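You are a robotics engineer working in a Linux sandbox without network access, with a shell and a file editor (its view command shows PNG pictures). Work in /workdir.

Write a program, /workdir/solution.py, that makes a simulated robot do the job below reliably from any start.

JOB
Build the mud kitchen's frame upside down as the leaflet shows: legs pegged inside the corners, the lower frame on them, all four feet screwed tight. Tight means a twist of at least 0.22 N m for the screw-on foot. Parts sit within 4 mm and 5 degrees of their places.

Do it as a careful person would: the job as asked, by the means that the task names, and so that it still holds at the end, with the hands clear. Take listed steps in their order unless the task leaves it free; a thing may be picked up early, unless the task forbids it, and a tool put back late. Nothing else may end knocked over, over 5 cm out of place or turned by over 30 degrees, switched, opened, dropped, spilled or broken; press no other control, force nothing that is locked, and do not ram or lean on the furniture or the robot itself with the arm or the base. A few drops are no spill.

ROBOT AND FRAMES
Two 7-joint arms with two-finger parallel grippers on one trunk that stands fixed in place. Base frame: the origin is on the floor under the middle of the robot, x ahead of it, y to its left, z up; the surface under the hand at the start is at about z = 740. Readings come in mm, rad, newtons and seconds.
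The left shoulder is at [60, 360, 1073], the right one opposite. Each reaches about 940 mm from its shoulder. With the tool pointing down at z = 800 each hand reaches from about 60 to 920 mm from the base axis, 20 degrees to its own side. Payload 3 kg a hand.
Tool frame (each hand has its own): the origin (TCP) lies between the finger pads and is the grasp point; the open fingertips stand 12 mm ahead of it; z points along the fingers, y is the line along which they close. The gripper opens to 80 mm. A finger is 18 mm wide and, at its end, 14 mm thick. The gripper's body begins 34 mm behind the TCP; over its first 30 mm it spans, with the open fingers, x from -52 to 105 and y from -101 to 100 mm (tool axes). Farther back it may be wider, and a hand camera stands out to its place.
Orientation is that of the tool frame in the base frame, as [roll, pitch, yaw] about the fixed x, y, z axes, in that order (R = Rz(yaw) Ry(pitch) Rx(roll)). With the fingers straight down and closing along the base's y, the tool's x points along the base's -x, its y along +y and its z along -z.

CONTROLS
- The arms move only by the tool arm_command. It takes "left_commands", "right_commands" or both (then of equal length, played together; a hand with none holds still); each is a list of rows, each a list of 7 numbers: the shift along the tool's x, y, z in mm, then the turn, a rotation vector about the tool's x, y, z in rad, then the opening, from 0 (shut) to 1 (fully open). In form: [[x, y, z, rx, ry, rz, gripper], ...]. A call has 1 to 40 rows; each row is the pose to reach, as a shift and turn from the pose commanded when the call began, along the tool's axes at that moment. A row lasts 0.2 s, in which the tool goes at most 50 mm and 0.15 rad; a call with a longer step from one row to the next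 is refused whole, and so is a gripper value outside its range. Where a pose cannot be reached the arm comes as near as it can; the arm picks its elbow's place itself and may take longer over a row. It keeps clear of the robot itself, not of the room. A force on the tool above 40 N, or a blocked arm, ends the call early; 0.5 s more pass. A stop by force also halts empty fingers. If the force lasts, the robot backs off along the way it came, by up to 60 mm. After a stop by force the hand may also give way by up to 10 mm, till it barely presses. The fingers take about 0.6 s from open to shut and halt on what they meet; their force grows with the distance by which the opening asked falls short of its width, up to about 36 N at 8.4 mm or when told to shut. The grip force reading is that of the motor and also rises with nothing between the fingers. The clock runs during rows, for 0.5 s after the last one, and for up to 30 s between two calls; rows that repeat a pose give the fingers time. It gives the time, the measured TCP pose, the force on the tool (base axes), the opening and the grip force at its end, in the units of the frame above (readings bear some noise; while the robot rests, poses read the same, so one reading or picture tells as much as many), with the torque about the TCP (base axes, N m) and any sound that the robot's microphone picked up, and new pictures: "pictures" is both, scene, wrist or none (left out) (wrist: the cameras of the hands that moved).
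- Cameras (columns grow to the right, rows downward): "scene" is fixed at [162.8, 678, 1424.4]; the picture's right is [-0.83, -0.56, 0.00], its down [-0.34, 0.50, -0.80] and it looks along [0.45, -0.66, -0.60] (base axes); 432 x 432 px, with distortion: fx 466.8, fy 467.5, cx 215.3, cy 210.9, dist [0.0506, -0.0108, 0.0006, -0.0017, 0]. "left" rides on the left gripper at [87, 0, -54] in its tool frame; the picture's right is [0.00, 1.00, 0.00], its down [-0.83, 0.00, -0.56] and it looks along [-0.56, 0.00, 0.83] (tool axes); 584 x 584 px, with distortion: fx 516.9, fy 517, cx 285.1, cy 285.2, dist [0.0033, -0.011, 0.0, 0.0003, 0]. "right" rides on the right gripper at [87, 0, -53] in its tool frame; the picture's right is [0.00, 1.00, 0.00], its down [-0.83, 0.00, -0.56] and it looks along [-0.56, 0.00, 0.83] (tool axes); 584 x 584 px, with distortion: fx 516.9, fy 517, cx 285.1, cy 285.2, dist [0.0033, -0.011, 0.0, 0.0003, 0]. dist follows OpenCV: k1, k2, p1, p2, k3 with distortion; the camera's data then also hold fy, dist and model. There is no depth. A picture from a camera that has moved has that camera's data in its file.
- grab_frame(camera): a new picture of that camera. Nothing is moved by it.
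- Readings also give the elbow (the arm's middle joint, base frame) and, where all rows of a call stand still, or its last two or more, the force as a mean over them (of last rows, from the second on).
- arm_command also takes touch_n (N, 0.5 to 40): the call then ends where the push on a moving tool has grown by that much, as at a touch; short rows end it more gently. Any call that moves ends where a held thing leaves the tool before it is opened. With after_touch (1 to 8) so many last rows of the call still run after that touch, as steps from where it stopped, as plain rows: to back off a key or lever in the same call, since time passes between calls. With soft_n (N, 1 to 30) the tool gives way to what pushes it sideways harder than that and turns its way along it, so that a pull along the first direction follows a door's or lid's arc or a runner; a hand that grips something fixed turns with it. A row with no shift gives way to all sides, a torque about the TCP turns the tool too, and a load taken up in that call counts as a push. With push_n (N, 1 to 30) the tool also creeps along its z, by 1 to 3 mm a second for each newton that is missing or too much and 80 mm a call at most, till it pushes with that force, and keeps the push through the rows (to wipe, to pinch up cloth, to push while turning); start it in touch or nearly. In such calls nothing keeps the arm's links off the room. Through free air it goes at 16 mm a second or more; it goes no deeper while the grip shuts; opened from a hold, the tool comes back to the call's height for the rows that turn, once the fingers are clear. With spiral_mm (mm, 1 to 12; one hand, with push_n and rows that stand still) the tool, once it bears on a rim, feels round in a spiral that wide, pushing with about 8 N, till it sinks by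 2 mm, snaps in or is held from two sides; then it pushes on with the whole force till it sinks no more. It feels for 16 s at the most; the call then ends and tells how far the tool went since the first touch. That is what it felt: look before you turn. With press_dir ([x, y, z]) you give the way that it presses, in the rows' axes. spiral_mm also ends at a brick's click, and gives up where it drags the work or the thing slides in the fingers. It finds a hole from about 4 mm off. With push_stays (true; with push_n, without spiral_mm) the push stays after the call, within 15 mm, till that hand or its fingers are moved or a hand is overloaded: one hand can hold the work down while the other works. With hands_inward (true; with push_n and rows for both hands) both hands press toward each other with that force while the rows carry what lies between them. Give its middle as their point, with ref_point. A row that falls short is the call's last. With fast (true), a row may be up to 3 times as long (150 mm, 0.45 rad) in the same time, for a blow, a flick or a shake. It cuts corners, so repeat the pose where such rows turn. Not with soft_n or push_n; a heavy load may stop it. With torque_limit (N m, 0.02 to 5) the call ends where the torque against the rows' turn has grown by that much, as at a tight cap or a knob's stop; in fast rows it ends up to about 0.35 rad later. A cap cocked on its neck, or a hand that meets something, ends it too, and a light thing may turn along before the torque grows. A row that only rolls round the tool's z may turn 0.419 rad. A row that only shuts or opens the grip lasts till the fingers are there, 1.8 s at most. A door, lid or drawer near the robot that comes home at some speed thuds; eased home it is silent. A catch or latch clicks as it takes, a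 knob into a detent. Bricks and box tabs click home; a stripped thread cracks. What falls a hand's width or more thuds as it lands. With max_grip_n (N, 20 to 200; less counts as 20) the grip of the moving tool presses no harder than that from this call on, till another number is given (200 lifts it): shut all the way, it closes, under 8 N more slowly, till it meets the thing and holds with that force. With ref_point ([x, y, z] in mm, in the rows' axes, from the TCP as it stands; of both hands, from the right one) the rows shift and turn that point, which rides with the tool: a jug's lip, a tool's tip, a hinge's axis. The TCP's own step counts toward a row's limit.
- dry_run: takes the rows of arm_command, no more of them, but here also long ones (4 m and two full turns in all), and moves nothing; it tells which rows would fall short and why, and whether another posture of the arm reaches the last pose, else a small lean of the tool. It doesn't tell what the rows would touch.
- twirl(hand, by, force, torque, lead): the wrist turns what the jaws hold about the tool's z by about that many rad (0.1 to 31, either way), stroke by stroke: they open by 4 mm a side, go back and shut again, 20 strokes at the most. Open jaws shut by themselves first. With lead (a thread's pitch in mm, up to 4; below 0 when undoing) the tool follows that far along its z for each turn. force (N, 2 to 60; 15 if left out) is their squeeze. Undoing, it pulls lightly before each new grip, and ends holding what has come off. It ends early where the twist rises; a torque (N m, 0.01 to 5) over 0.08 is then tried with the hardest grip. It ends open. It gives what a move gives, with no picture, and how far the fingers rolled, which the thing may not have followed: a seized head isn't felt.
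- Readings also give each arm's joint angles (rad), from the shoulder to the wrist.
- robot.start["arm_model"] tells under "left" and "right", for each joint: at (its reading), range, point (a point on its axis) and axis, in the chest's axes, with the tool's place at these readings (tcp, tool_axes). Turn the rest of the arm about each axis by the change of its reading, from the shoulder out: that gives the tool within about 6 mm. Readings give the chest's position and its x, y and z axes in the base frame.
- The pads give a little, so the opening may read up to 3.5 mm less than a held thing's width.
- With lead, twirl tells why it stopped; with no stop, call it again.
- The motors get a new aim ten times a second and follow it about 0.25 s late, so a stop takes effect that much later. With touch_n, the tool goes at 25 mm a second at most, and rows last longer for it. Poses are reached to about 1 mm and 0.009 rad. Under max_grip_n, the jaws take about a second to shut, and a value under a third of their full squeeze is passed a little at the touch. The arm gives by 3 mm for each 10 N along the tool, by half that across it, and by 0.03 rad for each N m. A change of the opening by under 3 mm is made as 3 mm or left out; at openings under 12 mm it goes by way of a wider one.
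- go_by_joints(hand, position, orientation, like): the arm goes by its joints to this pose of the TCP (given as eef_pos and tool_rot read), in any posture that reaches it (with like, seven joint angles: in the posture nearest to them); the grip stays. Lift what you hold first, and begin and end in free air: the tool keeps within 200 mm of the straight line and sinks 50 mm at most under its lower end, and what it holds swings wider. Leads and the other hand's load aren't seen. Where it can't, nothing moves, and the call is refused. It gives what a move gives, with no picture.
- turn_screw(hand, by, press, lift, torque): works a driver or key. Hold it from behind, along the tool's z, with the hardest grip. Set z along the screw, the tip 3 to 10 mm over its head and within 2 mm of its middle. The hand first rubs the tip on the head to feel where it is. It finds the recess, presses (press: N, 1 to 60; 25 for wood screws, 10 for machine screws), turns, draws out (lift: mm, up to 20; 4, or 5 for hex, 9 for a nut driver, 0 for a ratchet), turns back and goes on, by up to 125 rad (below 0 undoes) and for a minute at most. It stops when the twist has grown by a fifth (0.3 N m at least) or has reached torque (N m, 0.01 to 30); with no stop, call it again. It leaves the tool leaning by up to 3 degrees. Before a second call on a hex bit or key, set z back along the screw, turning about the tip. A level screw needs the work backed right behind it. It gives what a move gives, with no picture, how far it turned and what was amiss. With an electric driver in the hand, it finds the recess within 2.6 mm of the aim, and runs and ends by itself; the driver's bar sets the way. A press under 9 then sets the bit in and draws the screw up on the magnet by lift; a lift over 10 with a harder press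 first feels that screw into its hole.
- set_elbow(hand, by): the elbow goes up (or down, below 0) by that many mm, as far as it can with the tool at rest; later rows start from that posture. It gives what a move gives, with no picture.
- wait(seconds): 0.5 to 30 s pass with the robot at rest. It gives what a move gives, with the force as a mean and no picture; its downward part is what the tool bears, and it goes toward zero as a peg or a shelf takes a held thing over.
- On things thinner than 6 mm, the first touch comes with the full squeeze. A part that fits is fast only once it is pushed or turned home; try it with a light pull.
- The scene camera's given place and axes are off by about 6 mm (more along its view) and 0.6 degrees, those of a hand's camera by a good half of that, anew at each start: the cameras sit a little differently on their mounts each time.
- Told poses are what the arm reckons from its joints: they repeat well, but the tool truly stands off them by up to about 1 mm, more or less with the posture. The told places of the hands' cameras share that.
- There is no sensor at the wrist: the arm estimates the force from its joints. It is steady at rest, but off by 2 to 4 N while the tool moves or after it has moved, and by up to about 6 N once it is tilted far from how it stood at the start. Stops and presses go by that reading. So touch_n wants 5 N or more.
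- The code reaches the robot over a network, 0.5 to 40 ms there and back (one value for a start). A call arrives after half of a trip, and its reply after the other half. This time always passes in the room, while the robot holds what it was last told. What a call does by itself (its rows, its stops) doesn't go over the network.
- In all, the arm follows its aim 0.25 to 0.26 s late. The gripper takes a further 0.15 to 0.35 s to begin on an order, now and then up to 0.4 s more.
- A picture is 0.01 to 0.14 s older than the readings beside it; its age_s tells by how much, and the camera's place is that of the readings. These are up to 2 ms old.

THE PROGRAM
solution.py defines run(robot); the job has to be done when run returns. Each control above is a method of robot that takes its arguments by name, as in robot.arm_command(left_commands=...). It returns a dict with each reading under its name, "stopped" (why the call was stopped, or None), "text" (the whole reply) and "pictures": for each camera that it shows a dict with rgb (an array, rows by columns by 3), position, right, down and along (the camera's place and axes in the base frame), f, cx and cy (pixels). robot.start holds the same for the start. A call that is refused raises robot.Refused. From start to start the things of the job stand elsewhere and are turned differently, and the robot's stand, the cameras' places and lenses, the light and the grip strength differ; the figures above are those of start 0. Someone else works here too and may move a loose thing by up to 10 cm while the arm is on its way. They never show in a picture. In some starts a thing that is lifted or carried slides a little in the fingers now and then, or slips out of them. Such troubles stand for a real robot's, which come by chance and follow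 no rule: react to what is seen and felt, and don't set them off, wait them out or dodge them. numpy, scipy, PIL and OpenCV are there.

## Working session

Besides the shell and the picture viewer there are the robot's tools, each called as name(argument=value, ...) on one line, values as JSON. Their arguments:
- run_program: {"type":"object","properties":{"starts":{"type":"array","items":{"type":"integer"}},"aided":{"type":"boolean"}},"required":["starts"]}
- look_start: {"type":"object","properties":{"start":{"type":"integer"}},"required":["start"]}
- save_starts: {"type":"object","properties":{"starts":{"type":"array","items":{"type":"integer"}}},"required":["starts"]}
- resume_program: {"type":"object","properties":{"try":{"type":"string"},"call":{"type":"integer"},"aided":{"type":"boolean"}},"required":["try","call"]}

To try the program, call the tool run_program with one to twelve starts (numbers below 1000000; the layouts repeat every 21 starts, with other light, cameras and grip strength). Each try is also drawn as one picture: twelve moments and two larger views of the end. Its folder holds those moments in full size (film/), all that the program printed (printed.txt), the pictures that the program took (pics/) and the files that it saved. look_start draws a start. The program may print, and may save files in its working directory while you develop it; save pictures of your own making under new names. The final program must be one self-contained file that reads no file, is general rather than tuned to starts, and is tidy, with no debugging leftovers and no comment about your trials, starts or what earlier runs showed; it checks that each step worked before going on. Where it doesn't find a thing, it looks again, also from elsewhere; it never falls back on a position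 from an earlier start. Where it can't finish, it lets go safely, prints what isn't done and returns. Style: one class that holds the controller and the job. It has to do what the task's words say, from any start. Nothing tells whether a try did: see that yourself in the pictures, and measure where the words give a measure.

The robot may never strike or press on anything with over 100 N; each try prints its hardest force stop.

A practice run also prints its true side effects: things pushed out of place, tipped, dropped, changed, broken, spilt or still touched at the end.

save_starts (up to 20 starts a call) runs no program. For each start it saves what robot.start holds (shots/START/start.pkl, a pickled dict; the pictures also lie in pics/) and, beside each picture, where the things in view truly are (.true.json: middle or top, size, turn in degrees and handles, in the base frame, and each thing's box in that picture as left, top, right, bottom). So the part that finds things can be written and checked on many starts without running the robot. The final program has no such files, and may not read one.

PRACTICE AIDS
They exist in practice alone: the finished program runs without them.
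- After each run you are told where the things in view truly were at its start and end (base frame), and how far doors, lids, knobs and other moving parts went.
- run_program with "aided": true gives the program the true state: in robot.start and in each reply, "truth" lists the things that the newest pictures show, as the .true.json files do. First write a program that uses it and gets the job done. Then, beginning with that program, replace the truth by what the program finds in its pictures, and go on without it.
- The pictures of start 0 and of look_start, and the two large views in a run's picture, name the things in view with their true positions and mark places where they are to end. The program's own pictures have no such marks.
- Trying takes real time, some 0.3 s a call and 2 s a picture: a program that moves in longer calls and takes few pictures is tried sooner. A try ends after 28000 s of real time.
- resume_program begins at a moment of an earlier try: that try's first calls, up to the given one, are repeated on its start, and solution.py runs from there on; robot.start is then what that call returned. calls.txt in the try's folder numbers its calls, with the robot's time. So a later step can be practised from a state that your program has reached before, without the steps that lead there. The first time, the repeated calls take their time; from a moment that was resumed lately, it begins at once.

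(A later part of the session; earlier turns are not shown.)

```bash
cd /workdir && sed -n 1,420p solution.py
```

```text
"""Builds the mud kitchen's frame upside down: legs, pegs, long rails, short rails, feet.

Lengths are in mm and angles in rad. A pose is a place p and a rotation matrix R in the base frame.
Parts are found in the hand cameras' pictures by colour, and measured by fitting their edges.
"""
import contextlib
import functools
import itertools
from types import SimpleNamespace

import cv2
import numpy as np
from scipy import ndimage
from scipy.optimize import linear_sum_assignment
from scipy.spatial.transform import Rotation

HANDS = ('left', 'right')
SENSE = {'left': -1, 'right': 1}
X, Y, Z = np.eye(3)
DOWN = np.diag([-1.0, 1.0, -1.0])
DEG = np.pi / 180
NOTHING = np.zeros((0, 5, 3))

TABLE = 740.0
FRAME_TOP, FRAME_FLOOR = 66.0, 10.0
SOCKET_X, SOCKET_Y = 148.5, 88.5
LEG_WOOD, LEG_TIP, LEG_HOLE = 170.0, 199.0, 30.0
PEG_HEAD, PEG_SHAFT = 27.3, 56.0
FOOT_HEIGHT, THREAD_PITCH = 20.3, 1.25
RAIL_LEVEL, RAIL_GRIP = 189.0, 61.0
FRAME_LIFT = 32.0
RAIL_HALF = {'long rail': SOCKET_X + 15, 'short rail': SOCKET_Y + 15}

UPPER_ARM, FOREARM, FOREARM_BEND, WRIST_OFFSET, HAND_LENGTH = 326.6, 392.8, 0.2116, 88.0, 207.0
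SPANS = 250.0, UPPER_ARM + FOREARM - 8


class Record(SimpleNamespace):
    """Named values. Two records are equal only if they are the same one."""

    __eq__, __ne__, __hash__ = object.__eq__, object.__ne__, object.__hash__


def turn(vector):
    return Rotation.from_rotvec(vector).as_matrix()


def turn_of(R):
    return Rotation.from_matrix(R).as_rotvec()


def unit(v):
    return v / np.maximum(np.linalg.norm(v, axis=-1, keepdims=True), 1e-9)


def wrap(angle, period=2 * np.pi):
    return (angle + period / 2) % period - period / 2


def heading(v):
    return np.arctan2(v[1], v[0])


def first_of(plans):
    return next(filter(None, plans), None)


def points_on(lines):
    """Points spread along each of the lines, which are given by their ends."""
    return lines[:, :1] + (lines[:, 1:] - lines[:, :1]) * np.linspace(0.1, 0.9, 8)[:, None]


def pose_in(outer, p, R):
    """Poses given in the frame of something, in the base frame."""
    return outer.p + p @ outer.R.T, outer.R @ R


def aim(yaw, tilt=0.0):
    """The tool pointing down, turned by yaw, with its tip swung by tilt away from its camera."""
    return turn(Z * yaw) @ turn(-Y * tilt) @ DOWN


def prism(outline, low, high, axis=2, smooth=False):
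    """A convex solid: a counter-clockwise outline drawn out along an axis."""
    outline = np.asarray(outline, float)
    count = len(outline)
    corners = np.vstack([np.c_[outline, np.full(count, end)] for end in (low, high)])
    along = np.roll(outline, -1, 0) - outline
    normals = np.vstack([unit(np.c_[along[:, 1], -along[:, 0], np.zeros(count)]), -Z, Z])
    corners, normals = np.roll(corners, axis + 1, 1), np.roll(normals, axis + 1, 1)
    return Record(corners=corners, normals=normals, offsets=(corners @ normals.T).max(0), smooth=smooth)


def box(xs, ys, zs):
    (x0, x1), (y0, y1) = sorted(xs), sorted(ys)
    return prism([(x0, y0), (x1, y0), (x1, y1), (x0, y1)], *sorted(zs))


def rod(radius, low, high, axis=2, sides=16):
    angles = (np.arange(sides) + 0.5) * 2 * np.pi / sides
    outline = np.c_[np.cos(angles), np.sin(angles)] * radius / (np.cos(np.pi / sides) if sides < 16 else 0.99)
    return prism(outline, low, high, axis, smooth=sides >= 16)


def depth_in(solids, points):
    """How deep each point lies in the solids; below zero outside them."""
    return np.max([(s.offsets - points @ s.normals.T).min(-1) for s in solids], 0)


def blocks_of(solids):
    """The solids' bounding blocks. A block is 5 rows: its three axes, its middle and its half sizes."""
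    bounds = [(s.corners.min(0), s.corners.max(0)) for s in solids]
    return np.array([np.vstack([np.eye(3), (low + high) / 2, (high - low) / 2]) for low, high in bounds])


def blocks_at(blocks, p, R):
    """The blocks carried to one pose or to many."""
    moved = blocks[:, :4] @ np.swapaxes(R, -1, -2)[..., None, :, :]
    moved[..., 3, :] += p[..., None, :]
    return np.concatenate([moved, np.broadcast_to(blocks[:, 4:], moved[..., :1, :].shape)], -2)


def gaps(moving, fixed, far=60.0):
    """For each set of moving blocks, how near it comes to the fixed ones; below zero if they overlap."""
    if len(moving) > 150:
        return np.concatenate([gaps(moving[i:i + 150], fixed, far) for i in range(0, len(moving), 150)])
    offset = fixed[:, 3] - moving[:, :, None, 3]
    spans = [(np.abs(b[..., :3, :]) * b[..., 4, :, None]).sum(-2) for b in (moving, fixed)]
    i, j, k = np.nonzero((np.abs(offset) - spans[0][:, :, None] - spans[1]).max(-1) < far)
    a, b = moving[i, j], fixed[k]
    crossed = np.cross(a[:, :3, None], b[:, None, :3]).reshape(-1, 9, 3)
    axes = np.concatenate([a[:, :3], b[:, :3], unit(crossed)], 1)
    extent = sum((np.abs(axes @ c[:, :3].transpose(0, 2, 1)) * c[:, None, 4]).sum(2) for c in (a, b))
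    apart = np.abs((axes * offset[i, j, k][:, None]).sum(2)) - extent
    apart[np.linalg.norm(axes, axis=2) < 0.5] = -np.inf
    result = np.full(len(moving), far)
    np.minimum.at(result, i, apart.max(1))
    return result


def shape(solids, holes=(), step=5.0):
    """The solids with sample points on their outer edges and on the rims of their holes."""
    samples = []
    for solid in solids:
        count = len(solid.corners) // 2
        for i in range(count):
            j = (i + 1) % count
            edges = [(i, j, i, count), (count + i, count + j, i, count + 1)]
            if not solid.smooth:
                edges.append((j, count + j, i, j))
            for a, b, first, second in edges:
                a, b = solid.corners[a], solid.corners[b]
                pieces = max(2, round(np.linalg.norm(b - a) / step))
                for t in (np.arange(pieces) + 0.5) / pieces:
                    samples.append([a + t * (b - a), unit(b - a), solid.normals[first], solid.normals[second]])
    samples = np.array(samples)
    points, _, first, second = samples.transpose(1, 0, 2)
    covered = [depth_in(solids, points + 0.4 * first * a + 0.4 * second * b) > 0 for a, b in ((1, -1), (-1, 1))]
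    samples = list(samples[~np.any(covered, 0)])
    for centre, normal, radius in holes:
        across = np.roll(normal, 1)
        for angle in np.arange(12) * np.pi / 6:
            spoke = turn(normal * angle) @ across
            samples.append([centre + radius * spoke, np.cross(normal, spoke), normal, normal])
    corners = np.vstack([s.corners for s in solids])
    return Record(solids=solids, holes=holes, samples=np.array(samples), blocks=blocks_of(solids),
                  corners=corners, bounds=box(*zip(corners.min(0), corners.max(0))))


def part_shapes():
    signs = list(itertools.product((1, -1), repeat=2))
    walls = (FRAME_FLOOR, FRAME_TOP)
    frame = [box((-180, 180), (-120, 120), (0, FRAME_FLOOR)), box((-8, 8), (-104, 104), walls)]
    for s in (1, -1):
        frame += [box((-180, 180), (104 * s, 120 * s), walls), box((164 * s, 180 * s), (-104, 104), walls)]
    for s, t in signs:
        frame += [box((119 * s, 164 * s), (59 * t, 73 * t), walls), box((119 * s, 133 * s), (73 * t, 104 * t), walls)]
    peg_holes = [(np.array([180 * s, SOCKET_Y * t, FRAME_FLOOR + LEG_HOLE]), X * s, 4.8) for s, t in signs]
    shapes = {
        'frame': shape(frame, peg_holes, step=8.0),
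        'leg': shape([box((-15, 15), (-15, 15), (0, LEG_WOOD)), rod(4, LEG_WOOD, LEG_TIP)],
                     [(np.array([15 * s, 0, LEG_HOLE]), X * s, 4.8) for s in (1, -1)], step=4.0),
        'peg': shape([rod(10.62, -PEG_HEAD, 0, axis=0, sides=8), rod(4, 0, PEG_SHAFT - 4, axis=0),
                      rod(2, PEG_SHAFT - 0.5, PEG_SHAFT, axis=0)], step=2.5),
        'foot': shape([rod(16.9, 0, 17, sides=24), rod(15, 17, FOOT_HEIGHT, sides=24)]),
    }
    for kind, tongue in (('long rail', (-9, 0)), ('short rail', (0, 9))):
        half = RAIL_HALF[kind]
        solids = [box((31 - half, half - 31), (-15, 15), (-9, 9))]
        solids += [box((s * (half - 31), s * half), (-15, 15), tongue) for s in (1, -1)]
        holes = [(np.array([s * (half - 15), 0, z]), Z * t, 4.8) for s in (1, -1) for z, t in zip(tongue, (-1, 1))]
        shapes[kind] = shape(solids, holes, step=4.0)
    shapes['leaflet'] = shape([prism([(1, -95), (261, 55), (260, 57), (0, -93)], -210, 210, axis=1),
                               box((-93, 95), (-210, 210), (0, 1))], step=12.0)
    board = blocks_of([box((-5, 30), (-215, 215), (5, 310))])
    shapes['leaflet'].blocks = blocks_at(board, -95 * X, turn(Y * 30 * DEG))
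    return shapes


@functools.lru_cache(256)
def hand_solids(opening):
    """The two fingers and then the rest of the hand, in the tool frame."""
    half = opening / 2
    solids = [box((-9.5, 9.5), (s * half, s * (half + 15)), (-10, 12)) for s in (1, -1)]
    solids += [box((-11, 11), (s * half, s * (half + 27)), (-34, -10)) for s in (1, -1)]
    return solids + [box((-24, 24), (-101, 101), (-100, -34)), box((-53, -24), (-21, 21), (-85, -41)),
                     box((24, 100), (-17, 17), (-100, -47)), box((100, 113), (-17, 17), (-85, -53)),
                     box((-48, 48), (-92, 92), (-140, -100)), box((-50, 50), (-50, 50), (-300, -140))]


def grasp_group(points, yaws, tilts, rest=np.eye(3)):
    """Grasps from above, at these points, of a part that lies turned by rest: place, turn and tilt of each."""
    return [(point @ rest, rest.T @ aim(yaw * DEG, tilt * DEG), tilt)
            for point, yaw, tilt in itertools.product(np.array(points, float), yaws, tilts)]


def grasp_set(kind, widths, opening, fitting, fetching):
    """Tool poses in the part's frame: first those with which it can be fitted, then those that only fetch it.

    Widths are the part's along its own axes. Grasps in which the hand would meet the part are left out.
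    """
    points, turns, tilts = map(np.array, zip(*fitting, *fetching))
    fits = np.arange(len(points)) < len(fitting)
    kept = fits | (gaps(blocks_at(hand_blocks(opening)[4:], points, turns), SHAPES[kind].blocks) > 3)
    aside = np.abs(points[:, 0] if 'rail' in kind else points[:, 2] - points[0, 2])
    cost = 0.06 * aside + 12 * DEG * np.abs(tilts - tilts[0]) * fits
    return Record(widths=widths, opening=opening, p=points[kept], R=turns[kept], fits=fits[kept], cost=cost[kept])


def part_grasps():
    quarters, halves, all_round, slight = range(0, 360, 90), (0, 180), range(0, 360, 15), range(-45, 46, 15)
    grasps = {
        'frame': grasp_set('frame', (16, 16, 16), 50, grasp_group([(0, 0, 52)], (90, 270), [0]),
                           grasp_group([(0, 0, 54)], (90, 270), (-15, 15))),
        'leg': grasp_set('leg', (29.7, 29.7, 29.7), 50,
                         grasp_group([(0, 0, 168)], quarters, [0])
                         + grasp_group([(0, 0, 165)], quarters, (-30, -15, 15, 30)),
                         grasp_group([(0, 0, z) for z in (160, 135, 100, 60)], quarters, range(-150, 151, 15))),
        'peg': grasp_set('peg', (21, 21, 21), 42, grasp_group([(-15, 0, 4.5)], [0], (20, 14)),
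                         grasp_group([(-14, 0, 4.5)], halves, slight)),
        'foot': grasp_set('foot', (32.5, 32.5, 20), 50, grasp_group([(0, 0, 15.5)], all_round, [0]),
                          grasp_group([(0, 0, 15)], all_round, slight)
                          + grasp_group([(0, 0, -5)], all_round, [0], FLIPPED)
                          + grasp_group([(0, 0, 9)], all_round, (-90, -75, -60, 60, 75, 90))),
    }
    for kind, half in RAIL_HALF.items():
        inner, points = half - 15 - RAIL_GRIP, [(x, 0, 6) for x in np.linspace(42 - half, half - 42, 7)]
        grasps[kind] = grasp_set(kind, (29.6, 29.6, 17.7), 42,
                                 grasp_group([(-inner, 0, 6)], [0], [0]) + grasp_group([(inner, 0, 6)], [180], [0]),
                                 [grasp for rest in (UPRIGHT, FLIPPED, ON_SIDE, ON_SIDE.T)
                                  for grasp in grasp_group(points, halves, slight, rest)])
    return grasps


def frame_seats():
    """Where each part belongs, in the frame's axes, and by which turns it looks the same there."""
    seats = []
    for s in (1, -1):
        seats += [('long rail', (0, SOCKET_Y * s, RAIL_LEVEL), 0, 2),
                  ('short rail', (SOCKET_X * s, 0, RAIL_LEVEL), 90, 2)]
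        for y in (SOCKET_Y, -SOCKET_Y):
            seats += [('leg', (SOCKET_X * s, y, FRAME_FLOOR), 0, 2), ('foot', (SOCKET_X * s, y, RAIL_LEVEL + 9), 0, 4),
                      ('peg', (180 * s, y, FRAME_FLOOR + LEG_HOLE), 90 + 90 * s, 1)]
    return [Record(kind=kind, p=np.array(p, float), R=turn(Z * yaw * DEG), part=None, done=False, tries=0,
                   alike=turn(Z * np.arange(count)[:, None] * 2 * np.pi / count)) for kind, p, yaw, count in seats]


class Setback(Exception):
    """A step didn't work; the text tells how."""


@functools.lru_cache(256)
def hand_blocks(opening):
    return blocks_of(hand_solids(opening))


UPRIGHT, FLIPPED, ON_SIDE, ON_FACE = turn(np.array([(0, 0, 0), (180, 0, 0), (90, 0, 0), (0, 90, 0)]) * DEG)
SHAPES = part_shapes()
GRASPS = part_grasps()
BUILT = np.concatenate([blocks_of([SHAPES['frame'].bounds])]
                       + [blocks_at(SHAPES[seat.kind].blocks, seat.p, seat.R) for seat in frame_seats()])
UNKNOWN, GREEN, WOOD, RED, BLACK, PALE = range(6)
LOOKS = {'frame': [(box((-180, 180), (-120, 120), (0, FRAME_TOP)), WOOD)],
         'long rail': [(box((-163, 163), (-15, 15), (-9, 9)), WOOD)],
         'leg': [(SHAPES['leg'].solids[0], WOOD)],
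         'short rail': [(box((-103, 103), (-15, 15), (-9, 9)), WOOD)],
         'peg': [(SHAPES['peg'].solids[0], RED), (rod(5, 0, PEG_SHAFT, axis=0), WOOD)],
         'foot': [(rod(17, 0, FOOT_HEIGHT), BLACK)],
         'leaflet': [(box((-95, 95), (-210, 210), (0, 20)), None)]}
FROM_ABOVE, FROM_SIDE = np.cos([53 * DEG, 80 * DEG])
CELL, TOUCHING = 3.0, 9.0
WORKSPACE = (300, 1260), (-860, 860)
ORDER = ('leg', 'peg', 'long rail', 'short rail', 'foot')
COUNT = {'frame': 1, 'long rail': 2, 'leg': 4, 'short rail': 2, 'peg': 4, 'foot': 4}
RESTS = {'frame': [UPRIGHT], 'long rail': [UPRIGHT, FLIPPED, ON_SIDE], 'leg': [UPRIGHT, ON_SIDE],
         'short rail': [UPRIGHT, FLIPPED, ON_SIDE], 'peg': [UPRIGHT, turn(Y * 8 * DEG)], 'foot': [UPRIGHT, ON_SIDE]}
LYING = {'leg': [ON_FACE], 'long rail': RESTS['long rail'], 'short rail': RESTS['short rail']}
PERCHES = FRAME_FLOOR, 18.0, FRAME_TOP, RAIL_LEVEL + 9
ON_TABLE, ANYHOW = [5, 5, 0.1, 0.001, 0.001, 0.1], [6, 6, 6, 0.15, 0.15, 0.15]
WRIST_BLOCKS = blocks_of([box((-50, 90), (-54, 54), (-54, 54))])
FOREARM_BLOCKS = blocks_of([box((-130, 50), (30, 134), (-52, 52)), box((-270, -130), (-30, 115), (-56, 56)),
                            box((-440, -220), (-85, 85), (-60, 130))])

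SURVEY = [(550, -50, 30), (350, 50, 30), (650, 50, 60), (550, 350, 60), (550, 450, -90), (650, 450, -60),
          (650, 650, -30), (400, 600, -30)]
HOME_JOINTS = [0.0, -0.5, -0.5, 2.2, -0.25, 1.4, -0.9]
SIDESTEPS = [turn(Z * to * DEG) @ X * length for length in (55, 120) for to in range(0, 360, 45)]
MEETING_PLACE = np.array([560, 0, 1120.0])
MEETING_TURNS = np.array([aim(toward * DEG, tilt * DEG) @ turn(Z * roll * DEG) for toward in range(0, 360, 30)
                          for tilt in (30, 45, 60, 75, 90) for roll in range(0, 360, 30)])
PRESS_TURNS = np.array([aim(yaw * DEG, tilt * DEG) for tilt in (0, 15, -15, 30, 42) for yaw in range(0, 360, 20)])
UNSEEN = blocks_of([box((380, 1200), (-800, 800), (TABLE, TABLE + 225))])
CAMERA_PLACE, CAMERA_AXIS = np.array([86.6, 0, -53.5]), np.array([-0.562, 0, 0.827])
IN_HAND = {'frame': [1, 2, 0.5, 0.005, 0.01, 0.01], 'leg': [2, 2, 1, 0.02, 0.02, 0.02],
           'peg': [0.01, 2, 0.01, 0.0001, 0.0001, 0.0001], 'foot': [2, 2, 0.05, 0.0005, 0.0005, 0.0001],
           'long rail': [1, 2, 0.3, 0.005, 0.02, 0.03], 'short rail': [1, 2, 0.3, 0.005, 0.02, 0.03]}
SLID = [4, 2, 4, 0.02, 0.1, 0.02]
PROBES = 2.2 * np.array([(0, 0, 0), (1, 0, 0), (-1, 0, 0), (0, 1, 0), (0, -1, 0), (1, 1, 0), (-1, -1, 0), (1, -1, 0),
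                         (-1, 1, 0), (0, 2, 0), (0, -2, 0)])
PEG_PROBES = (0, 0), (2.5, 0), (-2.5, 0), (1.5, 2.5), (1.5, -2.5), (5, 0)
LEAST_QUALITY = {'frame': 0.5, 'leg': 0.5, 'peg': 0.3, 'long rail': 0.25, 'short rail': 0.25, 'foot': 0.5}
STROKE, FOOT_TWIST = 5.3, 0.3
MOST_STEPS, MOST_SETBACKS, MOST_STALLS, MOST_TRIES = 120, 16, 5, 3


class Builder:
    """The controller and the job."""

    def __init__(self, robot):
        self.robot = robot
        self.now = robot.start
        self.arms = robot.start['arm_model']
        self.shoulder = {hand: np.add(self.arms[hand]['point'][0], robot.start['chest position']) for hand in HANDS}
        self.opening = {hand: self.width(hand) for hand in HANDS}
        self.mount = {hand: np.zeros(6) for hand in HANDS}
        self.bias = {hand: np.zeros(3) for hand in HANDS}
        self.held = {hand: None for hand in HANDS}
        self.table_tint = {}
        self.parts = []
        self.table_top = self.table_area = None
        self.frame = None
        self.seats = frame_seats()
        self.work_pose, self.sited = None, False
        self.failures = []
        self.unseen = UNSEEN
        self.attempt = None

    # ---------------------------------------------------------------- readings and plain moves

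    def tool(self, hand):
        return (self.now[hand + '_eef_pos'] + self.bias[hand],
                Rotation.from_euler('xyz', self.now[hand + '_tool_rot']).as_matrix())

    def width(self, hand):
        return float(self.now[hand + '_grip_width'])

    def force(self, hand):
        return np.array(self.now[hand + '_contact_force'])

    def take(self, reply):
        """Keeps a reply's readings, and lets what the hands hold ride along."""
        self.now = reply
        for hand, part in self.held.items():
            if part is not None:
                p, R = self.tool(hand)
                part.p, part.R = p + R @ part.in_hand[0], R @ part.in_hand[1]
        return reply['stopped']

    def rows(self, hand, places, turns):
        p, R = self.tool(hand)
        opening = np.full(len(places), np.clip(self.opening[hand] / 80, 0, 1))
        return np.c_[(places - p) @ R, turn_of(R.T @ turns), opening].tolist()

    def follow(self, hand, places, turns, **options):
        """Runs through the poses, one a row. Returns why the arm stopped early, if it did."""
        while len(places):
            swing = np.linalg.norm(turn_of(self.tool(hand)[1].T @ turns[:40]), axis=1)
            count = int(np.argmax(np.r_[swing, np.inf] > 2.9))
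            rows = self.rows(hand, places[:count], turns[:count])
            stopped = self.take(self.robot.arm_command(**{hand + '_commands': rows}, **options))
            if stopped:
                return stopped
            places, turns = places[count:], turns[count:]
        return None

    @staticmethod
    def line(start, end, step=42.0, spin=0.0):
        """Poses from start to end, at most step apart; spin is the part of the turn that is about the vertical."""
        (p0, R0), (p1, R1) = start, end
        rest = turn_of(R0.T @ turn(-Z * spin) @ R1)
        count = int(max(np.linalg.norm(p1 - p0) / step, (np.linalg.norm(rest) + abs(spin)) / 0.135)) + 1
        t = np.arange(1, count + 1)[:, None] / count
        return p0 + t * (p1 - p0), turn(t * spin * Z) @ R0 @ turn(t * rest)

    def move(self, hand, p, R=None, step=42.0, **options):
        here = self.tool(hand)
        return self.follow(hand, *self.line(here, (p, here[1] if R is None else R), step), **options)

    def shift(self, hand, by, step=42.0, **options):
        return self.move(hand, self.tool(hand)[0] + by, step=step, **options)

    def set_jaws(self, hand, opening, **options):
        self.opening[hand] = opening
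        return self.shift(hand, np.zeros(3), **options)

    def roll(self, hand, angle, lead=0.0):
        """Turns the tool about its own axis, and advances it by lead for each full turn."""
        count = int(abs(angle) / 0.41) + 1
        rows = [[0, 0, lead * part / (2 * np.pi), 0, 0, part, self.opening[hand] / 80]
                for part in (angle * (i + 1) / count for i in range(count))]
        return self.take(self.robot.arm_command(**{hand + '_commands': rows}))

    def wind_back(self, hand):
        """Rolls the wrist to where it has most of its turn before it."""
        self.roll(hand, self.twist_range(hand)[0] + 0.15 - SENSE[hand] * self.now[hand + '_joint angles'][6])

    # ---------------------------------------------------------------- reach and room

    def posture(self, hand, p, R):
        """The elbow-up posture at one pose or many. Its slack, in mm, is below zero where the arm can't do it."""
```

```bash
cd /workdir && sed -n 420,850p solution.py
```

```text
        """The elbow-up posture at one pose or many. Its slack, in mm, is below zero where the arm can't do it."""
        shoulder = self.shoulder[hand]
        z = R[..., 2]
        flange = p - HAND_LENGTH * z
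        forearm = (flange - shoulder) * (1, 1, 0)
        for _ in range(8):
            out = unit(forearm - z * (forearm * z).sum(-1, keepdims=True))
            wrist = flange - WRIST_OFFSET * out
            span = np.linalg.norm(wrist - shoulder, axis=-1, keepdims=True)
            ahead = (wrist - shoulder) / span
            above = unit(Z - ahead * ahead[..., 2:])
            length = span.clip(200, UPPER_ARM + FOREARM)
            lift = np.arccos(np.clip((UPPER_ARM ** 2 + length ** 2 - FOREARM ** 2) / (2 * UPPER_ARM * length), -1, 1))
            elbow = shoulder + UPPER_ARM * (ahead * np.cos(lift) + above * np.sin(lift))
            dip = np.arcsin(UPPER_ARM * np.sin(lift) / FOREARM) - FOREARM_BEND
            forearm = ahead * np.cos(dip) - above * np.sin(dip)
        bend = np.arccos(np.clip((forearm * z).sum(-1), -1, 1))
        low, high = self.twist_range(hand)
        twist = np.arctan2((out * R[..., 1]).sum(-1), -(out * R[..., 0]).sum(-1))
        twist = wrap(twist - (low + high) / 2) + (low + high) / 2
        span = span[..., 0]
        slack = np.min([SPANS[1] - span, span - SPANS[0], 300 * (bend - 0.25),
                        300 * (twist - low - 0.12), 300 * (high - 0.12 - twist),
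                        300 * ((unit(out * (1, 1, 0)) * ahead).sum(-1) - 0.2)], 0)
        return Record(slack=slack, span=span, twist=twist, elbow=elbow, forearm=forearm, wrist=wrist, out=out,
                      azimuth=np.arctan2(out[..., 1], out[..., 0]))

    def raise_elbow(self, hand):
        """Brings the arm back to the elbow-up posture, if the elbow has drifted aside."""
        for _ in range(3):
            if np.linalg.norm(self.posture(hand, *self.tool(hand)).elbow - self.now[hand + '_elbow']) > 40:
                self.take(self.robot.set_elbow(hand=hand, by=200))

    def within_reach(self, hand, p, R):
        """The place, shifted level toward or away from the shoulder as far as the arm's length asks."""
        span = self.posture(hand, p, R).span
        excess = span - np.clip(span, SPANS[0] + 5, SPANS[1] - 10)
        return p + unit((self.shoulder[hand] - p) * (1, 1, 0)) * 1.1 * excess

    def arm_blocks(self, hand, places, turns, opening):
        """The blocks that hand, wrist and forearm fill at these poses."""
        posture = self.posture(hand, places, turns)
        inward = np.cross(posture.out, turns[..., 2]) * SENSE[hand]
        blocks = [blocks_at(hand_blocks(round(opening)), places, turns)]
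        for shape_blocks, along in ((WRIST_BLOCKS, posture.out), (FOREARM_BLOCKS, posture.forearm)):
            axes = np.stack([along, inward, np.cross(along, inward)], -1)
            blocks.append(blocks_at(shape_blocks, posture.wrist, axes))
        return np.concatenate(blocks, 1)

    def obstacles(self, without=(), parts=None):
        blocks = [blocks_at(SHAPES[part.kind].blocks, part.p, part.R)
                  for part in (self.parts if parts is None else parts) if part not in without]
        return np.concatenate(blocks + [NOTHING])

    def room(self, hand, places, turns):
        """How clear the arm and its load stay of all else at each of these poses."""
        other = self.other(hand)
        fixed = self.obstacles(without=[self.held[hand]])
        p, R = self.tool(other)
        fixed = np.concatenate([fixed, self.unseen, self.arm_blocks(other, p[None], R[None], self.width(other))[0]])
        moving = self.arm_blocks(hand, places, turns, max(self.width(hand), self.opening[hand]))
        part = self.held[hand]
        if part is not None:
            load = blocks_at(SHAPES[part.kind].blocks, places + turns @ part.in_hand[0], turns @ part.in_hand[1])
            moving = np.concatenate([moving, load], 1)
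        return np.minimum(gaps(moving, fixed), self.headroom(moving))

    @staticmethod
    def headroom(blocks):
        """How far each set of blocks stays above the table."""
        return (blocks[..., 3, 2] - (np.abs(blocks[..., :3, 2]) * blocks[..., 4, :]).sum(-1)).min(-1) - TABLE

    @staticmethod
    def other(hand):
        return HANDS[1 - HANDS.index(hand)]

    def twist_range(self, hand):
        return np.sort(np.multiply(self.arms[hand]['range'][6], SENSE[hand]))

    def upright(self, hand, p, twist):
        """The tool pointing down, as near to the place as the arm reaches, with the wrist rolled so."""
        p = self.within_reach(hand, p, DOWN)
        return p, turn(Z * (self.posture(hand, p, DOWN).twist - twist)) @ DOWN

    def detours(self, hand, start, goal):
        """Lists of poses that lead from start to goal, the low and direct ones first."""
        yield [start, goal]
        ends, low = (start, goal), max(start[0][2], goal[0][2])
        twists = np.clip([self.posture(hand, *end).twist for end in ends], *(self.twist_range(hand) + (0.5, -0.5)))
        for by_hub, height in itertools.product((False, True), np.r_[low, low + 8, low + 30:1220:30]):
            hub = [self.upright(hand, np.array([500, -250 * SENSE[hand], height]), twist) for twist in twists] * by_hub
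            first, last = ((self.within_reach(hand, np.r_[p[:2], height], R), R) for p, R in ends)
            yield [start, first, *hub, last, goal]
            if max(R[2, 2] for _, R in ends) > -0.99:
                rise, fall = ((np.r_[p[:2], min(height, p[2] + 30)], R) for p, R in ends)
                first, last = (self.upright(hand, np.r_[p[:2], height], twist) for (p, _), twist in zip(ends, twists))
                yield [start, rise, first, *hub, last, fall, goal]

    def sidesteps(self, hand, start, goal):
        """Detours that first step aside from the start, or come to the goal from aside."""
        for by, end in itertools.product(SIDESTEPS, (start, goal)):
            p, R = self.within_reach(hand, end[0] + by, end[1]), end[1]
            if self.posture(hand, p, R).slack > 0 and self.room(hand, p[None], R[None])[0] > 15:
                if end is start:
                    yield from ([start, *stops] for stops in self.detours(hand, (p, R), goal))
                else:
                    yield from ([*stops, goal] for stops in self.detours(hand, start, (p, R)))

    def route(self, hand, goal, choices):
        """The poses of a clear way from here to the goal, or None. Only near its ends may it be tight."""
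        def poses(stops, step):
            pieces = [self.line(a, b, step, self.spin(hand, a, b)) for a, b in zip(stops, stops[1:])]
            return [np.concatenate(x) for x in zip(*pieces)]

        start, narrow = self.tool(hand), None
        ends = np.array([start[0], goal[0]]), np.array([start[1], goal[1]])
        near_ends = np.minimum(self.room(hand, *ends) - 1, 6)
        slack = min(0, self.posture(hand, *ends).slack.min()) - 4
        for stops in choices(hand, start, goal):
            places, turns = poses(stops, 12.0)
            if self.posture(hand, places, turns).slack.min() > slack:
                needed = np.min([room + 0.25 * np.linalg.norm((places - p)[:, :2], axis=1)
                                 + 25 * np.linalg.norm(turn_of(R.T @ turns), axis=1)
                                 for room, p, R in zip(near_ends, *ends)], 0)
                room = self.room(hand, places, turns)
                if np.all(room > np.minimum(needed, 22)):
                    return poses(stops, 42.0)
                if narrow is None and np.all(room > np.minimum(needed, 9)):
                    narrow = poses(stops, 25.0)
        return narrow

    def spin(self, hand, start, end):
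        """The turn about the vertical from start to end, the way round that the wrist allows."""
        a, b = self.posture(hand, *start), self.posture(hand, *end)
        expected = b.azimuth - a.azimuth - (b.twist - a.twist)
        *_, sine, cosine = Rotation.from_matrix(end[1] @ start[1].T).as_quat()
        return expected + wrap(2 * np.arctan2(sine, cosine) - expected)

    def travel(self, hand, p, R):
        """Goes through free air to the pose. Tells whether it got there."""
        way = self.route(hand, (p, R), self.detours) or self.route(hand, (p, R), self.sidesteps)
        if way is None or self.follow(hand, *way):
            return False
        here, facing = self.tool(hand)
        return np.linalg.norm(here - p) < 10 and np.linalg.norm(turn_of(facing.T @ R)) < 0.06

    def look(self, hand):
        """Takes a picture, and brings the hand's readings into line with the camera's told place."""
        view = self.make_view(hand, self.robot.grab_frame(camera=hand)['pictures'][hand])
        p, R = self.tool(hand)
        self.bias[hand] += 0.25 * (view.told_p - p - R @ CAMERA_PLACE)
        return view

    # ---------------------------------------------------------------- pictures and edge fitting

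    def make_view(self, hand, picture):
        rgb = np.ascontiguousarray(picture['rgb'][:, :, :3])
        axes = np.array([picture['right'], picture['down'], picture['along']], float).T
        left, _, right = np.linalg.svd(axes)
        lens = np.array([picture['f'], picture.get('fy', picture['f']), picture['cx'], picture['cy']], float)
        return Record(hand=hand, rgb=rgb, image=cv2.GaussianBlur(rgb, (0, 0), 0.6),
                      told_p=np.array(picture['position'], float), told_R=left @ right, lens=lens,
                      dist=np.array(picture.get('dist', np.zeros(5)), float), offset=np.zeros(6),
                      hands={h: (*self.tool(h), self.width(h)) for h in HANDS}, labels=None)

    def camera(self, view):
        """The camera's pose, corrected by what is known of its mount."""
        fix = self.mount[view.hand] + view.offset
        return view.told_p + view.told_R @ fix[:3], view.told_R @ turn(fix[3:])

    def project(self, view, points):
        """Pixels and depths of points."""
        p, R = self.camera(view)
        local = (points - p) @ R
        depth = local[..., 2]
        xy = np.clip(local[..., :2] / np.maximum(depth, 1.0)[..., None], -2, 2)
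        x, y = xy[..., 0], xy[..., 1]
        k1, k2, p1, p2, _ = view.dist
        r2 = np.minimum(x * x + y * y, 1.0)
        gain = 1 + k1 * r2 + k2 * r2 * r2
        bent = np.stack([x * gain + 2 * p1 * x * y + p2 * (r2 + 2 * x * x),
                         y * gain + p1 * (r2 + 2 * y * y) + 2 * p2 * x * y], -1)
        return bent * view.lens[:2] + view.lens[2:], depth

    def in_picture(self, view, pixels, depth, border=3):
        rows, columns = view.rgb.shape[:2]
        return (depth > 25) & np.all((pixels > border) & (pixels < np.array([columns, rows]) - 1 - border), -1)

    @staticmethod
    def behind(solids, p, R, points, eye, margin):
        """Which points the solids at this pose, grown by margin, hide from the eye."""
        points, eye = (points - p) @ R, (eye - p) @ R
        hidden = np.zeros(len(points), bool)
        for solid in solids:
            start = points @ solid.normals.T - solid.offsets - margin
            rate = eye @ solid.normals.T - solid.offsets - margin - start
            cross = -start / np.where(np.abs(rate) < 1e-9, 1e-9, rate)
            enter = np.where(rate <= -1e-9, cross, 0).max(1).clip(0)
            hidden |= enter < np.where(rate > -1e-9, cross, 1).min(1).clip(max=1)
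        return hidden

    def hidden(self, view, points, part=None, others=None):
        """Which points are hidden by the hands, by other parts or by their own part."""
        eye = self.camera(view)[0]
        hidden = np.zeros(len(points), bool)
        if not len(points):
            return hidden
        for hand, (p, R, width) in view.hands.items():
            solids = hand_solids(round(width - 3))
            hidden |= self.behind(solids[:4] if hand == view.hand else solids, p, R, points, eye, 2.0)
        for other in self.parts if others is None else others:
            model = SHAPES[other.kind]
            if other is not part and self.behind([model.bounds], other.p, other.R, points, eye, 0.7).any():
                hidden |= self.behind(model.solids, other.p, other.R, points, eye, 0.7)
        if part is not None:
            hidden |= self.behind(SHAPES[part.kind].solids, part.p, part.R, points, eye, -0.15)
        return hidden

    def visible_edges(self, view, part, others=None):
        """Points on the part's edges that the view shows, with the edges' directions."""
        model = SHAPES[part.kind]
        eye = (self.camera(view)[0] - part.p) @ part.R
        points, tangents, first, second = model.samples.transpose(1, 0, 2)
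        sight = unit(eye - points)
        faces = np.array([(sight * first).sum(1), (sight * second).sum(1)])
        facing = faces.max(0) > 0.05
        if part.kind == 'foot':
            facing &= faces.min(0) < 0
        points, tangents = [points[facing]], [tangents[facing]]
        for solid in model.solids:
            if solid.smooth:
                low, high = (half.mean(0) for half in np.split(solid.corners, 2))
                axis, radius = solid.normals[-1], solid.offsets[0] - low @ solid.normals[0] + 0.03
                towards = eye - low - axis * ((eye - low) @ axis)
                lean = min(0.9, radius / np.linalg.norm(towards))
                line = low + (high - low) * np.linspace(0.1, 0.9, int(np.linalg.norm(high - low) / 2.5))[:, None]
                for side in (1, -1):
                    spoke = unit(towards) * lean + side * np.sqrt(1 - lean ** 2) * np.cross(axis, unit(towards))
                    points.append(line + radius * spoke)
                    tangents.append(np.tile(axis, (len(line), 1)))
        points, tangents = np.vstack(points), np.vstack(tangents)
        world = points @ part.R.T + part.p
        shown = self.in_picture(view, *self.project(view, world), border=6)
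        shown[shown] = ~self.hidden(view, world[shown], part, others)
        return points[shown], tangents[shown]

    def match_edges(self, view, part, reach, others=None):
        """Looks across each modelled edge, up to reach pixels, for the edge in the picture."""
        points, tangents = self.visible_edges(view, part, others)
        world = points @ part.R.T + part.p
        pixels, depth = self.project(view, world)
        zoom = np.clip(300 / np.median(depth), 1, 3) if len(points) else 1
        reach *= zoom
        along = unit(self.project(view, world + tangents @ part.R.T * 0.5)[0] - pixels)
        across = along[:, ::-1] * (1, -1)
        steps = np.arange(-np.ceil(reach) - 1.5, np.ceil(reach) + 1.6, 0.5)
        match = Record(view=view, part=part, points=points, tangents=tangents, across=across, zoom=zoom,
                       target=pixels, weight=np.zeros(0))
        if not len(points):
            return match
        profile = 0
        for shift in (-1, 0, 1):
            where = (pixels + shift * along)[:, None] + across[:, None] * steps[:, None]
            profile += cv2.remap(view.image, where.astype(np.float32), None, cv2.INTER_LINEAR,
                                 borderMode=cv2.BORDER_REPLICATE) / 3.0
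        change = profile[:, 2:] - profile[:, :-2]
        level = profile[:, 1:-1].mean(2, keepdims=True)
        tint = change - change.mean(2, keepdims=True)
        slope = np.sqrt((change ** 2).mean(2) + 4 * (tint ** 2).mean(2)) * np.sqrt(128 / (level[..., 0] + 20))
        middle = slope[:, 1:-1]
        peak = (middle >= slope[:, :-2]) & (middle > slope[:, 2:])
        best = (peak * np.sqrt(middle) * np.exp(-0.5 * (steps[2:-2] / reach) ** 2 / 0.6)).argmax(1)
        row = np.arange(len(points))
        before, top, after = slope[row, best], slope[row, best + 1], slope[row, best + 2]
        offset = steps[best + 2] + 0.25 * ((before - after) / np.minimum(before - 2 * top + after, -1e-3)).clip(-2, 2)
        match.target = pixels + across * offset[:, None]
        match.weight = peak[row, best] * np.clip((top - 3) / 12, 0, 1) / zoom
        return match

    def edge_errors(self, match):
        world = match.points @ match.part.R.T + match.part.p
        return world, ((self.project(match.view, world)[0] - match.target) * match.across).sum(1)

    def fit(self, parts, views, spreads, reaches=(6, 3, 2), others=None, cameras=False):
        """Moves the parts until their edges lie on those in the views, and rates each part's fit.

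        A spread tells how far its part may stray from where it is now: three shifts and three turns
        in base axes, or their covariance. With cameras, the cameras' mounts are fitted too.
        """
        blocks = [np.diag(np.square(s)) if np.ndim(s) == 1 else s for s in spreads]
        if cameras:
            blocks += [np.diag(np.square([3, 3, 3, 0.005, 0.005, 0.005]))] * 2
            blocks += [np.diag(np.square([0.4, 0.4, 0.4, 0.0004, 0.0004, 0.0004]))] * len(views)
        size = 6 * len(blocks)
        prior = np.zeros((size, size))
        for i, block in enumerate(blocks):
            prior[6 * i:6 * i + 6, 6 * i:6 * i + 6] = np.linalg.inv(block)
        state = np.zeros((len(blocks), 6))
        if cameras:
            state[len(parts):] = [self.mount[h] for h in HANDS] + [v.offset for v in views]
        for reach in reaches:
            matches = [(i, k, self.match_edges(view, part, reach, others))
                       for i, part in enumerate(parts) for k, view in enumerate(views)]
            for scale in (0.6, 0.4, 0.3, 0.25):
                normal, gradient = prior.copy(), prior @ state.ravel()
                for i, k, match in matches:
                    if len(match.points) < 4:
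                        continue
                    world, error = self.edge_errors(match)
                    eye, R = self.camera(match.view)
                    local = (world - eye) @ R
                    pull = match.across * match.view.lens[:2] / local[:, 2:]
                    pull = np.c_[pull, -(pull * local[:, :2]).sum(1) / local[:, 2]]
                    jacobian = np.c_[pull @ R.T, np.cross(world - match.part.p, pull @ R.T)]
                    used = [i]
                    if cameras:
                        by_camera = -np.c_[pull, np.cross(local, pull)]
                        jacobian = np.c_[jacobian, by_camera, by_camera]
                        used += [len(parts) + HANDS.index(match.view.hand), len(parts) + 2 + k]
                    weight = match.weight / (1 + (error / (scale * reach * match.zoom)) ** 2) ** 2
                    index = (6 * np.array(used)[:, None] + np.arange(6)).ravel()
                    normal[np.ix_(index, index)] += jacobian.T @ (jacobian * weight[:, None])
                    gradient[index] += jacobian.T @ (weight * error)
                step = -np.linalg.solve(normal, gradient).reshape(-1, 6)
                state += step
                for part, move in zip(parts, step):
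                    part.p, part.R = part.p + move[:3], turn(move[3:]) @ part.R
                if cameras:
                    self.mount = dict(zip(HANDS, state[len(parts):].copy()))
                    for view, offset in zip(views, state[len(parts) + 2:].copy()):
                        view.offset = offset
        for i, part in enumerate(parts):
            own = [match for j, _, match in matches if j == i]
            good = np.concatenate([(np.abs(self.edge_errors(m)[1]) < 1.2 * m.zoom) & (m.weight * m.zoom > 0.1)
                                   for m in own])
            lengthwise = np.concatenate([np.abs(m.tangents[:, 0]) > 0.99 for m in own])
            split = 'rail' in part.kind and min(lengthwise.sum(), (~lengthwise).sum()) >= 4
            groups = [good[lengthwise], good[~lengthwise]] if split else [good]
            part.support, part.quality = int(good.sum()), min(group.sum() / max(len(group), 1) for group in groups)

    # ---------------------------------------------------------------- finding things by colour

    @staticmethod
    def tints(image):
        """Green over red, green over blue and brightness, all as logarithms."""
        red, green, blue = np.moveaxis(np.log(image.astype(np.float32) + 6), -1, 0)
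        return np.stack([green - red, green - blue, green], -1)

    def learn_table_colour(self, views):
        for hand in HANDS:
            tints = np.vstack([self.tints(v.image[::6, ::6]).reshape(-1, 3) for v in views if v.hand == hand])
            self.table_tint[hand] = np.median(tints[(tints[:, 0] > 0.08) & (tints[:, 1] > 0.02)], 0)

    def labels(self, view):
        """Each pixel's colour class. The fingers are left out."""
        if view.labels is None:
            over_red, over_blue, light = np.moveaxis(self.tints(view.image) - self.table_tint[view.hand], -1, 0)
            warm = (over_blue - over_red > 0.16) | (view.image[..., 0] > 251)
            view.labels = np.select([(over_red > -0.13) & (over_blue > -0.12), over_red < -0.8, warm, light < -0.45],
                                    [GREEN, RED, WOOD, BLACK], PALE).astype(np.uint8)
            p, R, width = view.hands[view.hand]
            view.labels[self.outline(view, hand_solids(width)[:4], p, R, 14)] = UNKNOWN
        return view.labels

    def outline(self, view, solids, p, R, grow):
        """The pixels that the solids cover, grown by some."""
        mask = np.zeros(view.image.shape[:2], np.uint8)
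        for solid in solids:
            pixels, depth = self.project(view, solid.corners @ R.T + p)
            if depth.min() > 10:
                hull = cv2.convexHull(pixels.round().astype(np.int32))
                cv2.fillConvexPoly(mask, hull, 1)
                cv2.polylines(mask, [hull], True, 1, 2 * grow + 1)
        return mask > 0

    def unexplained(self, view, parts, shadows=True):
        """The colour classes without what these parts account for, the frame's dark shadows too if asked."""
        labels = self.labels(view).copy()
        for part in parts:
            for solid, colour in LOOKS[part.kind]:
                covered = self.outline(view, [solid], part.p, part.R, 2)
                shaded = (labels == BLACK) & (shadows and part.kind == 'frame')
                labels[covered & ((labels == colour) | shaded)] = UNKNOWN
        return labels

    def labels_at(self, view, labels, points):
        pixels, depth = self.project(view, points)
        shown = self.in_picture(view, pixels, depth, 0)
        column, row = np.moveaxis((pixels * shown[..., None]).round().astype(int), -1, 0)
        return labels[row, column] * shown

    def evidence(self, views, labels, points, colour):
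        """How surely something of this colour fills each point: no view may see the table through it."""
        seen = np.array([self.labels_at(view, own, points) for view, own in zip(views, labels)])
        votes = (seen > GREEN if colour is None else seen == colour).sum(0)
        if colour != GREEN:
            votes -= 2 * (seen == GREEN).sum(0)
        return (votes.clip(0) / ((seen != UNKNOWN).sum(0) + 0.3)).astype(np.float32)

    @staticmethod
    def grid(xs, ys, z, cell=CELL):
        x, y = np.meshgrid(np.arange(xs[0], xs[1] + 0.1, cell), np.arange(ys[0], ys[1] + 0.1, cell))
        return np.stack([x, y, np.full(x.shape, z)], -1)

    def candidates(self, kind, rest, views, known, count, ground=TABLE):
        """The likeliest poses of a part that rests at the height of the ground, turned by rest; best first."""
        corners = SHAPES[kind].corners @ rest.T
        origin = Z * (ground - corners[:, 2].min())
        half = int(np.linalg.norm(corners[:, :2], axis=1).max() / CELL) + 6
        area = np.array(self.table_area) + np.array([-half, half]) * CELL
        labels = [self.unexplained(view, known, ground == TABLE) for view in views]
        layers = []
        for level in np.arange(ground + 10, origin[2] + corners[:, 2].max() - 5, 45):
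            local = (self.grid(*[(-half * CELL, half * CELL)] * 2, level) - origin) @ rest
            for solid, colour in LOOKS[kind]:
                depth = depth_in([solid], local)
                inside, ring = depth > 1.5, (depth < -4) & (depth > -14)
                if inside.any():
                    layers.append((self.evidence(views, labels, self.grid(*area, level), colour),
                                   (inside / inside.sum() - ring / ring.sum()).astype(np.float32)))
        yaws = np.linspace(0, 2 * np.pi, max(24, 2 * half), endpoint=False)
        best, best_yaw = np.zeros((2,) + layers[0][0].shape)
        for yaw in yaws:
            spin = cv2.getRotationMatrix2D((half, half), -yaw / DEG, 1)
            score = np.mean([cv2.filter2D(filled, -1, cv2.warpAffine(kernel, spin, kernel.shape))
                             for filled, kernel in layers], 0)
            best_yaw[score > best] = yaw
            best = np.maximum(best, score)
        places = self.grid(*area, origin[2])
        best[depth_in([self.table_top], places) < -25] = 0
        peaks = np.argwhere((best == ndimage.maximum_filter(best, 9)) & (best > 0.2))
```

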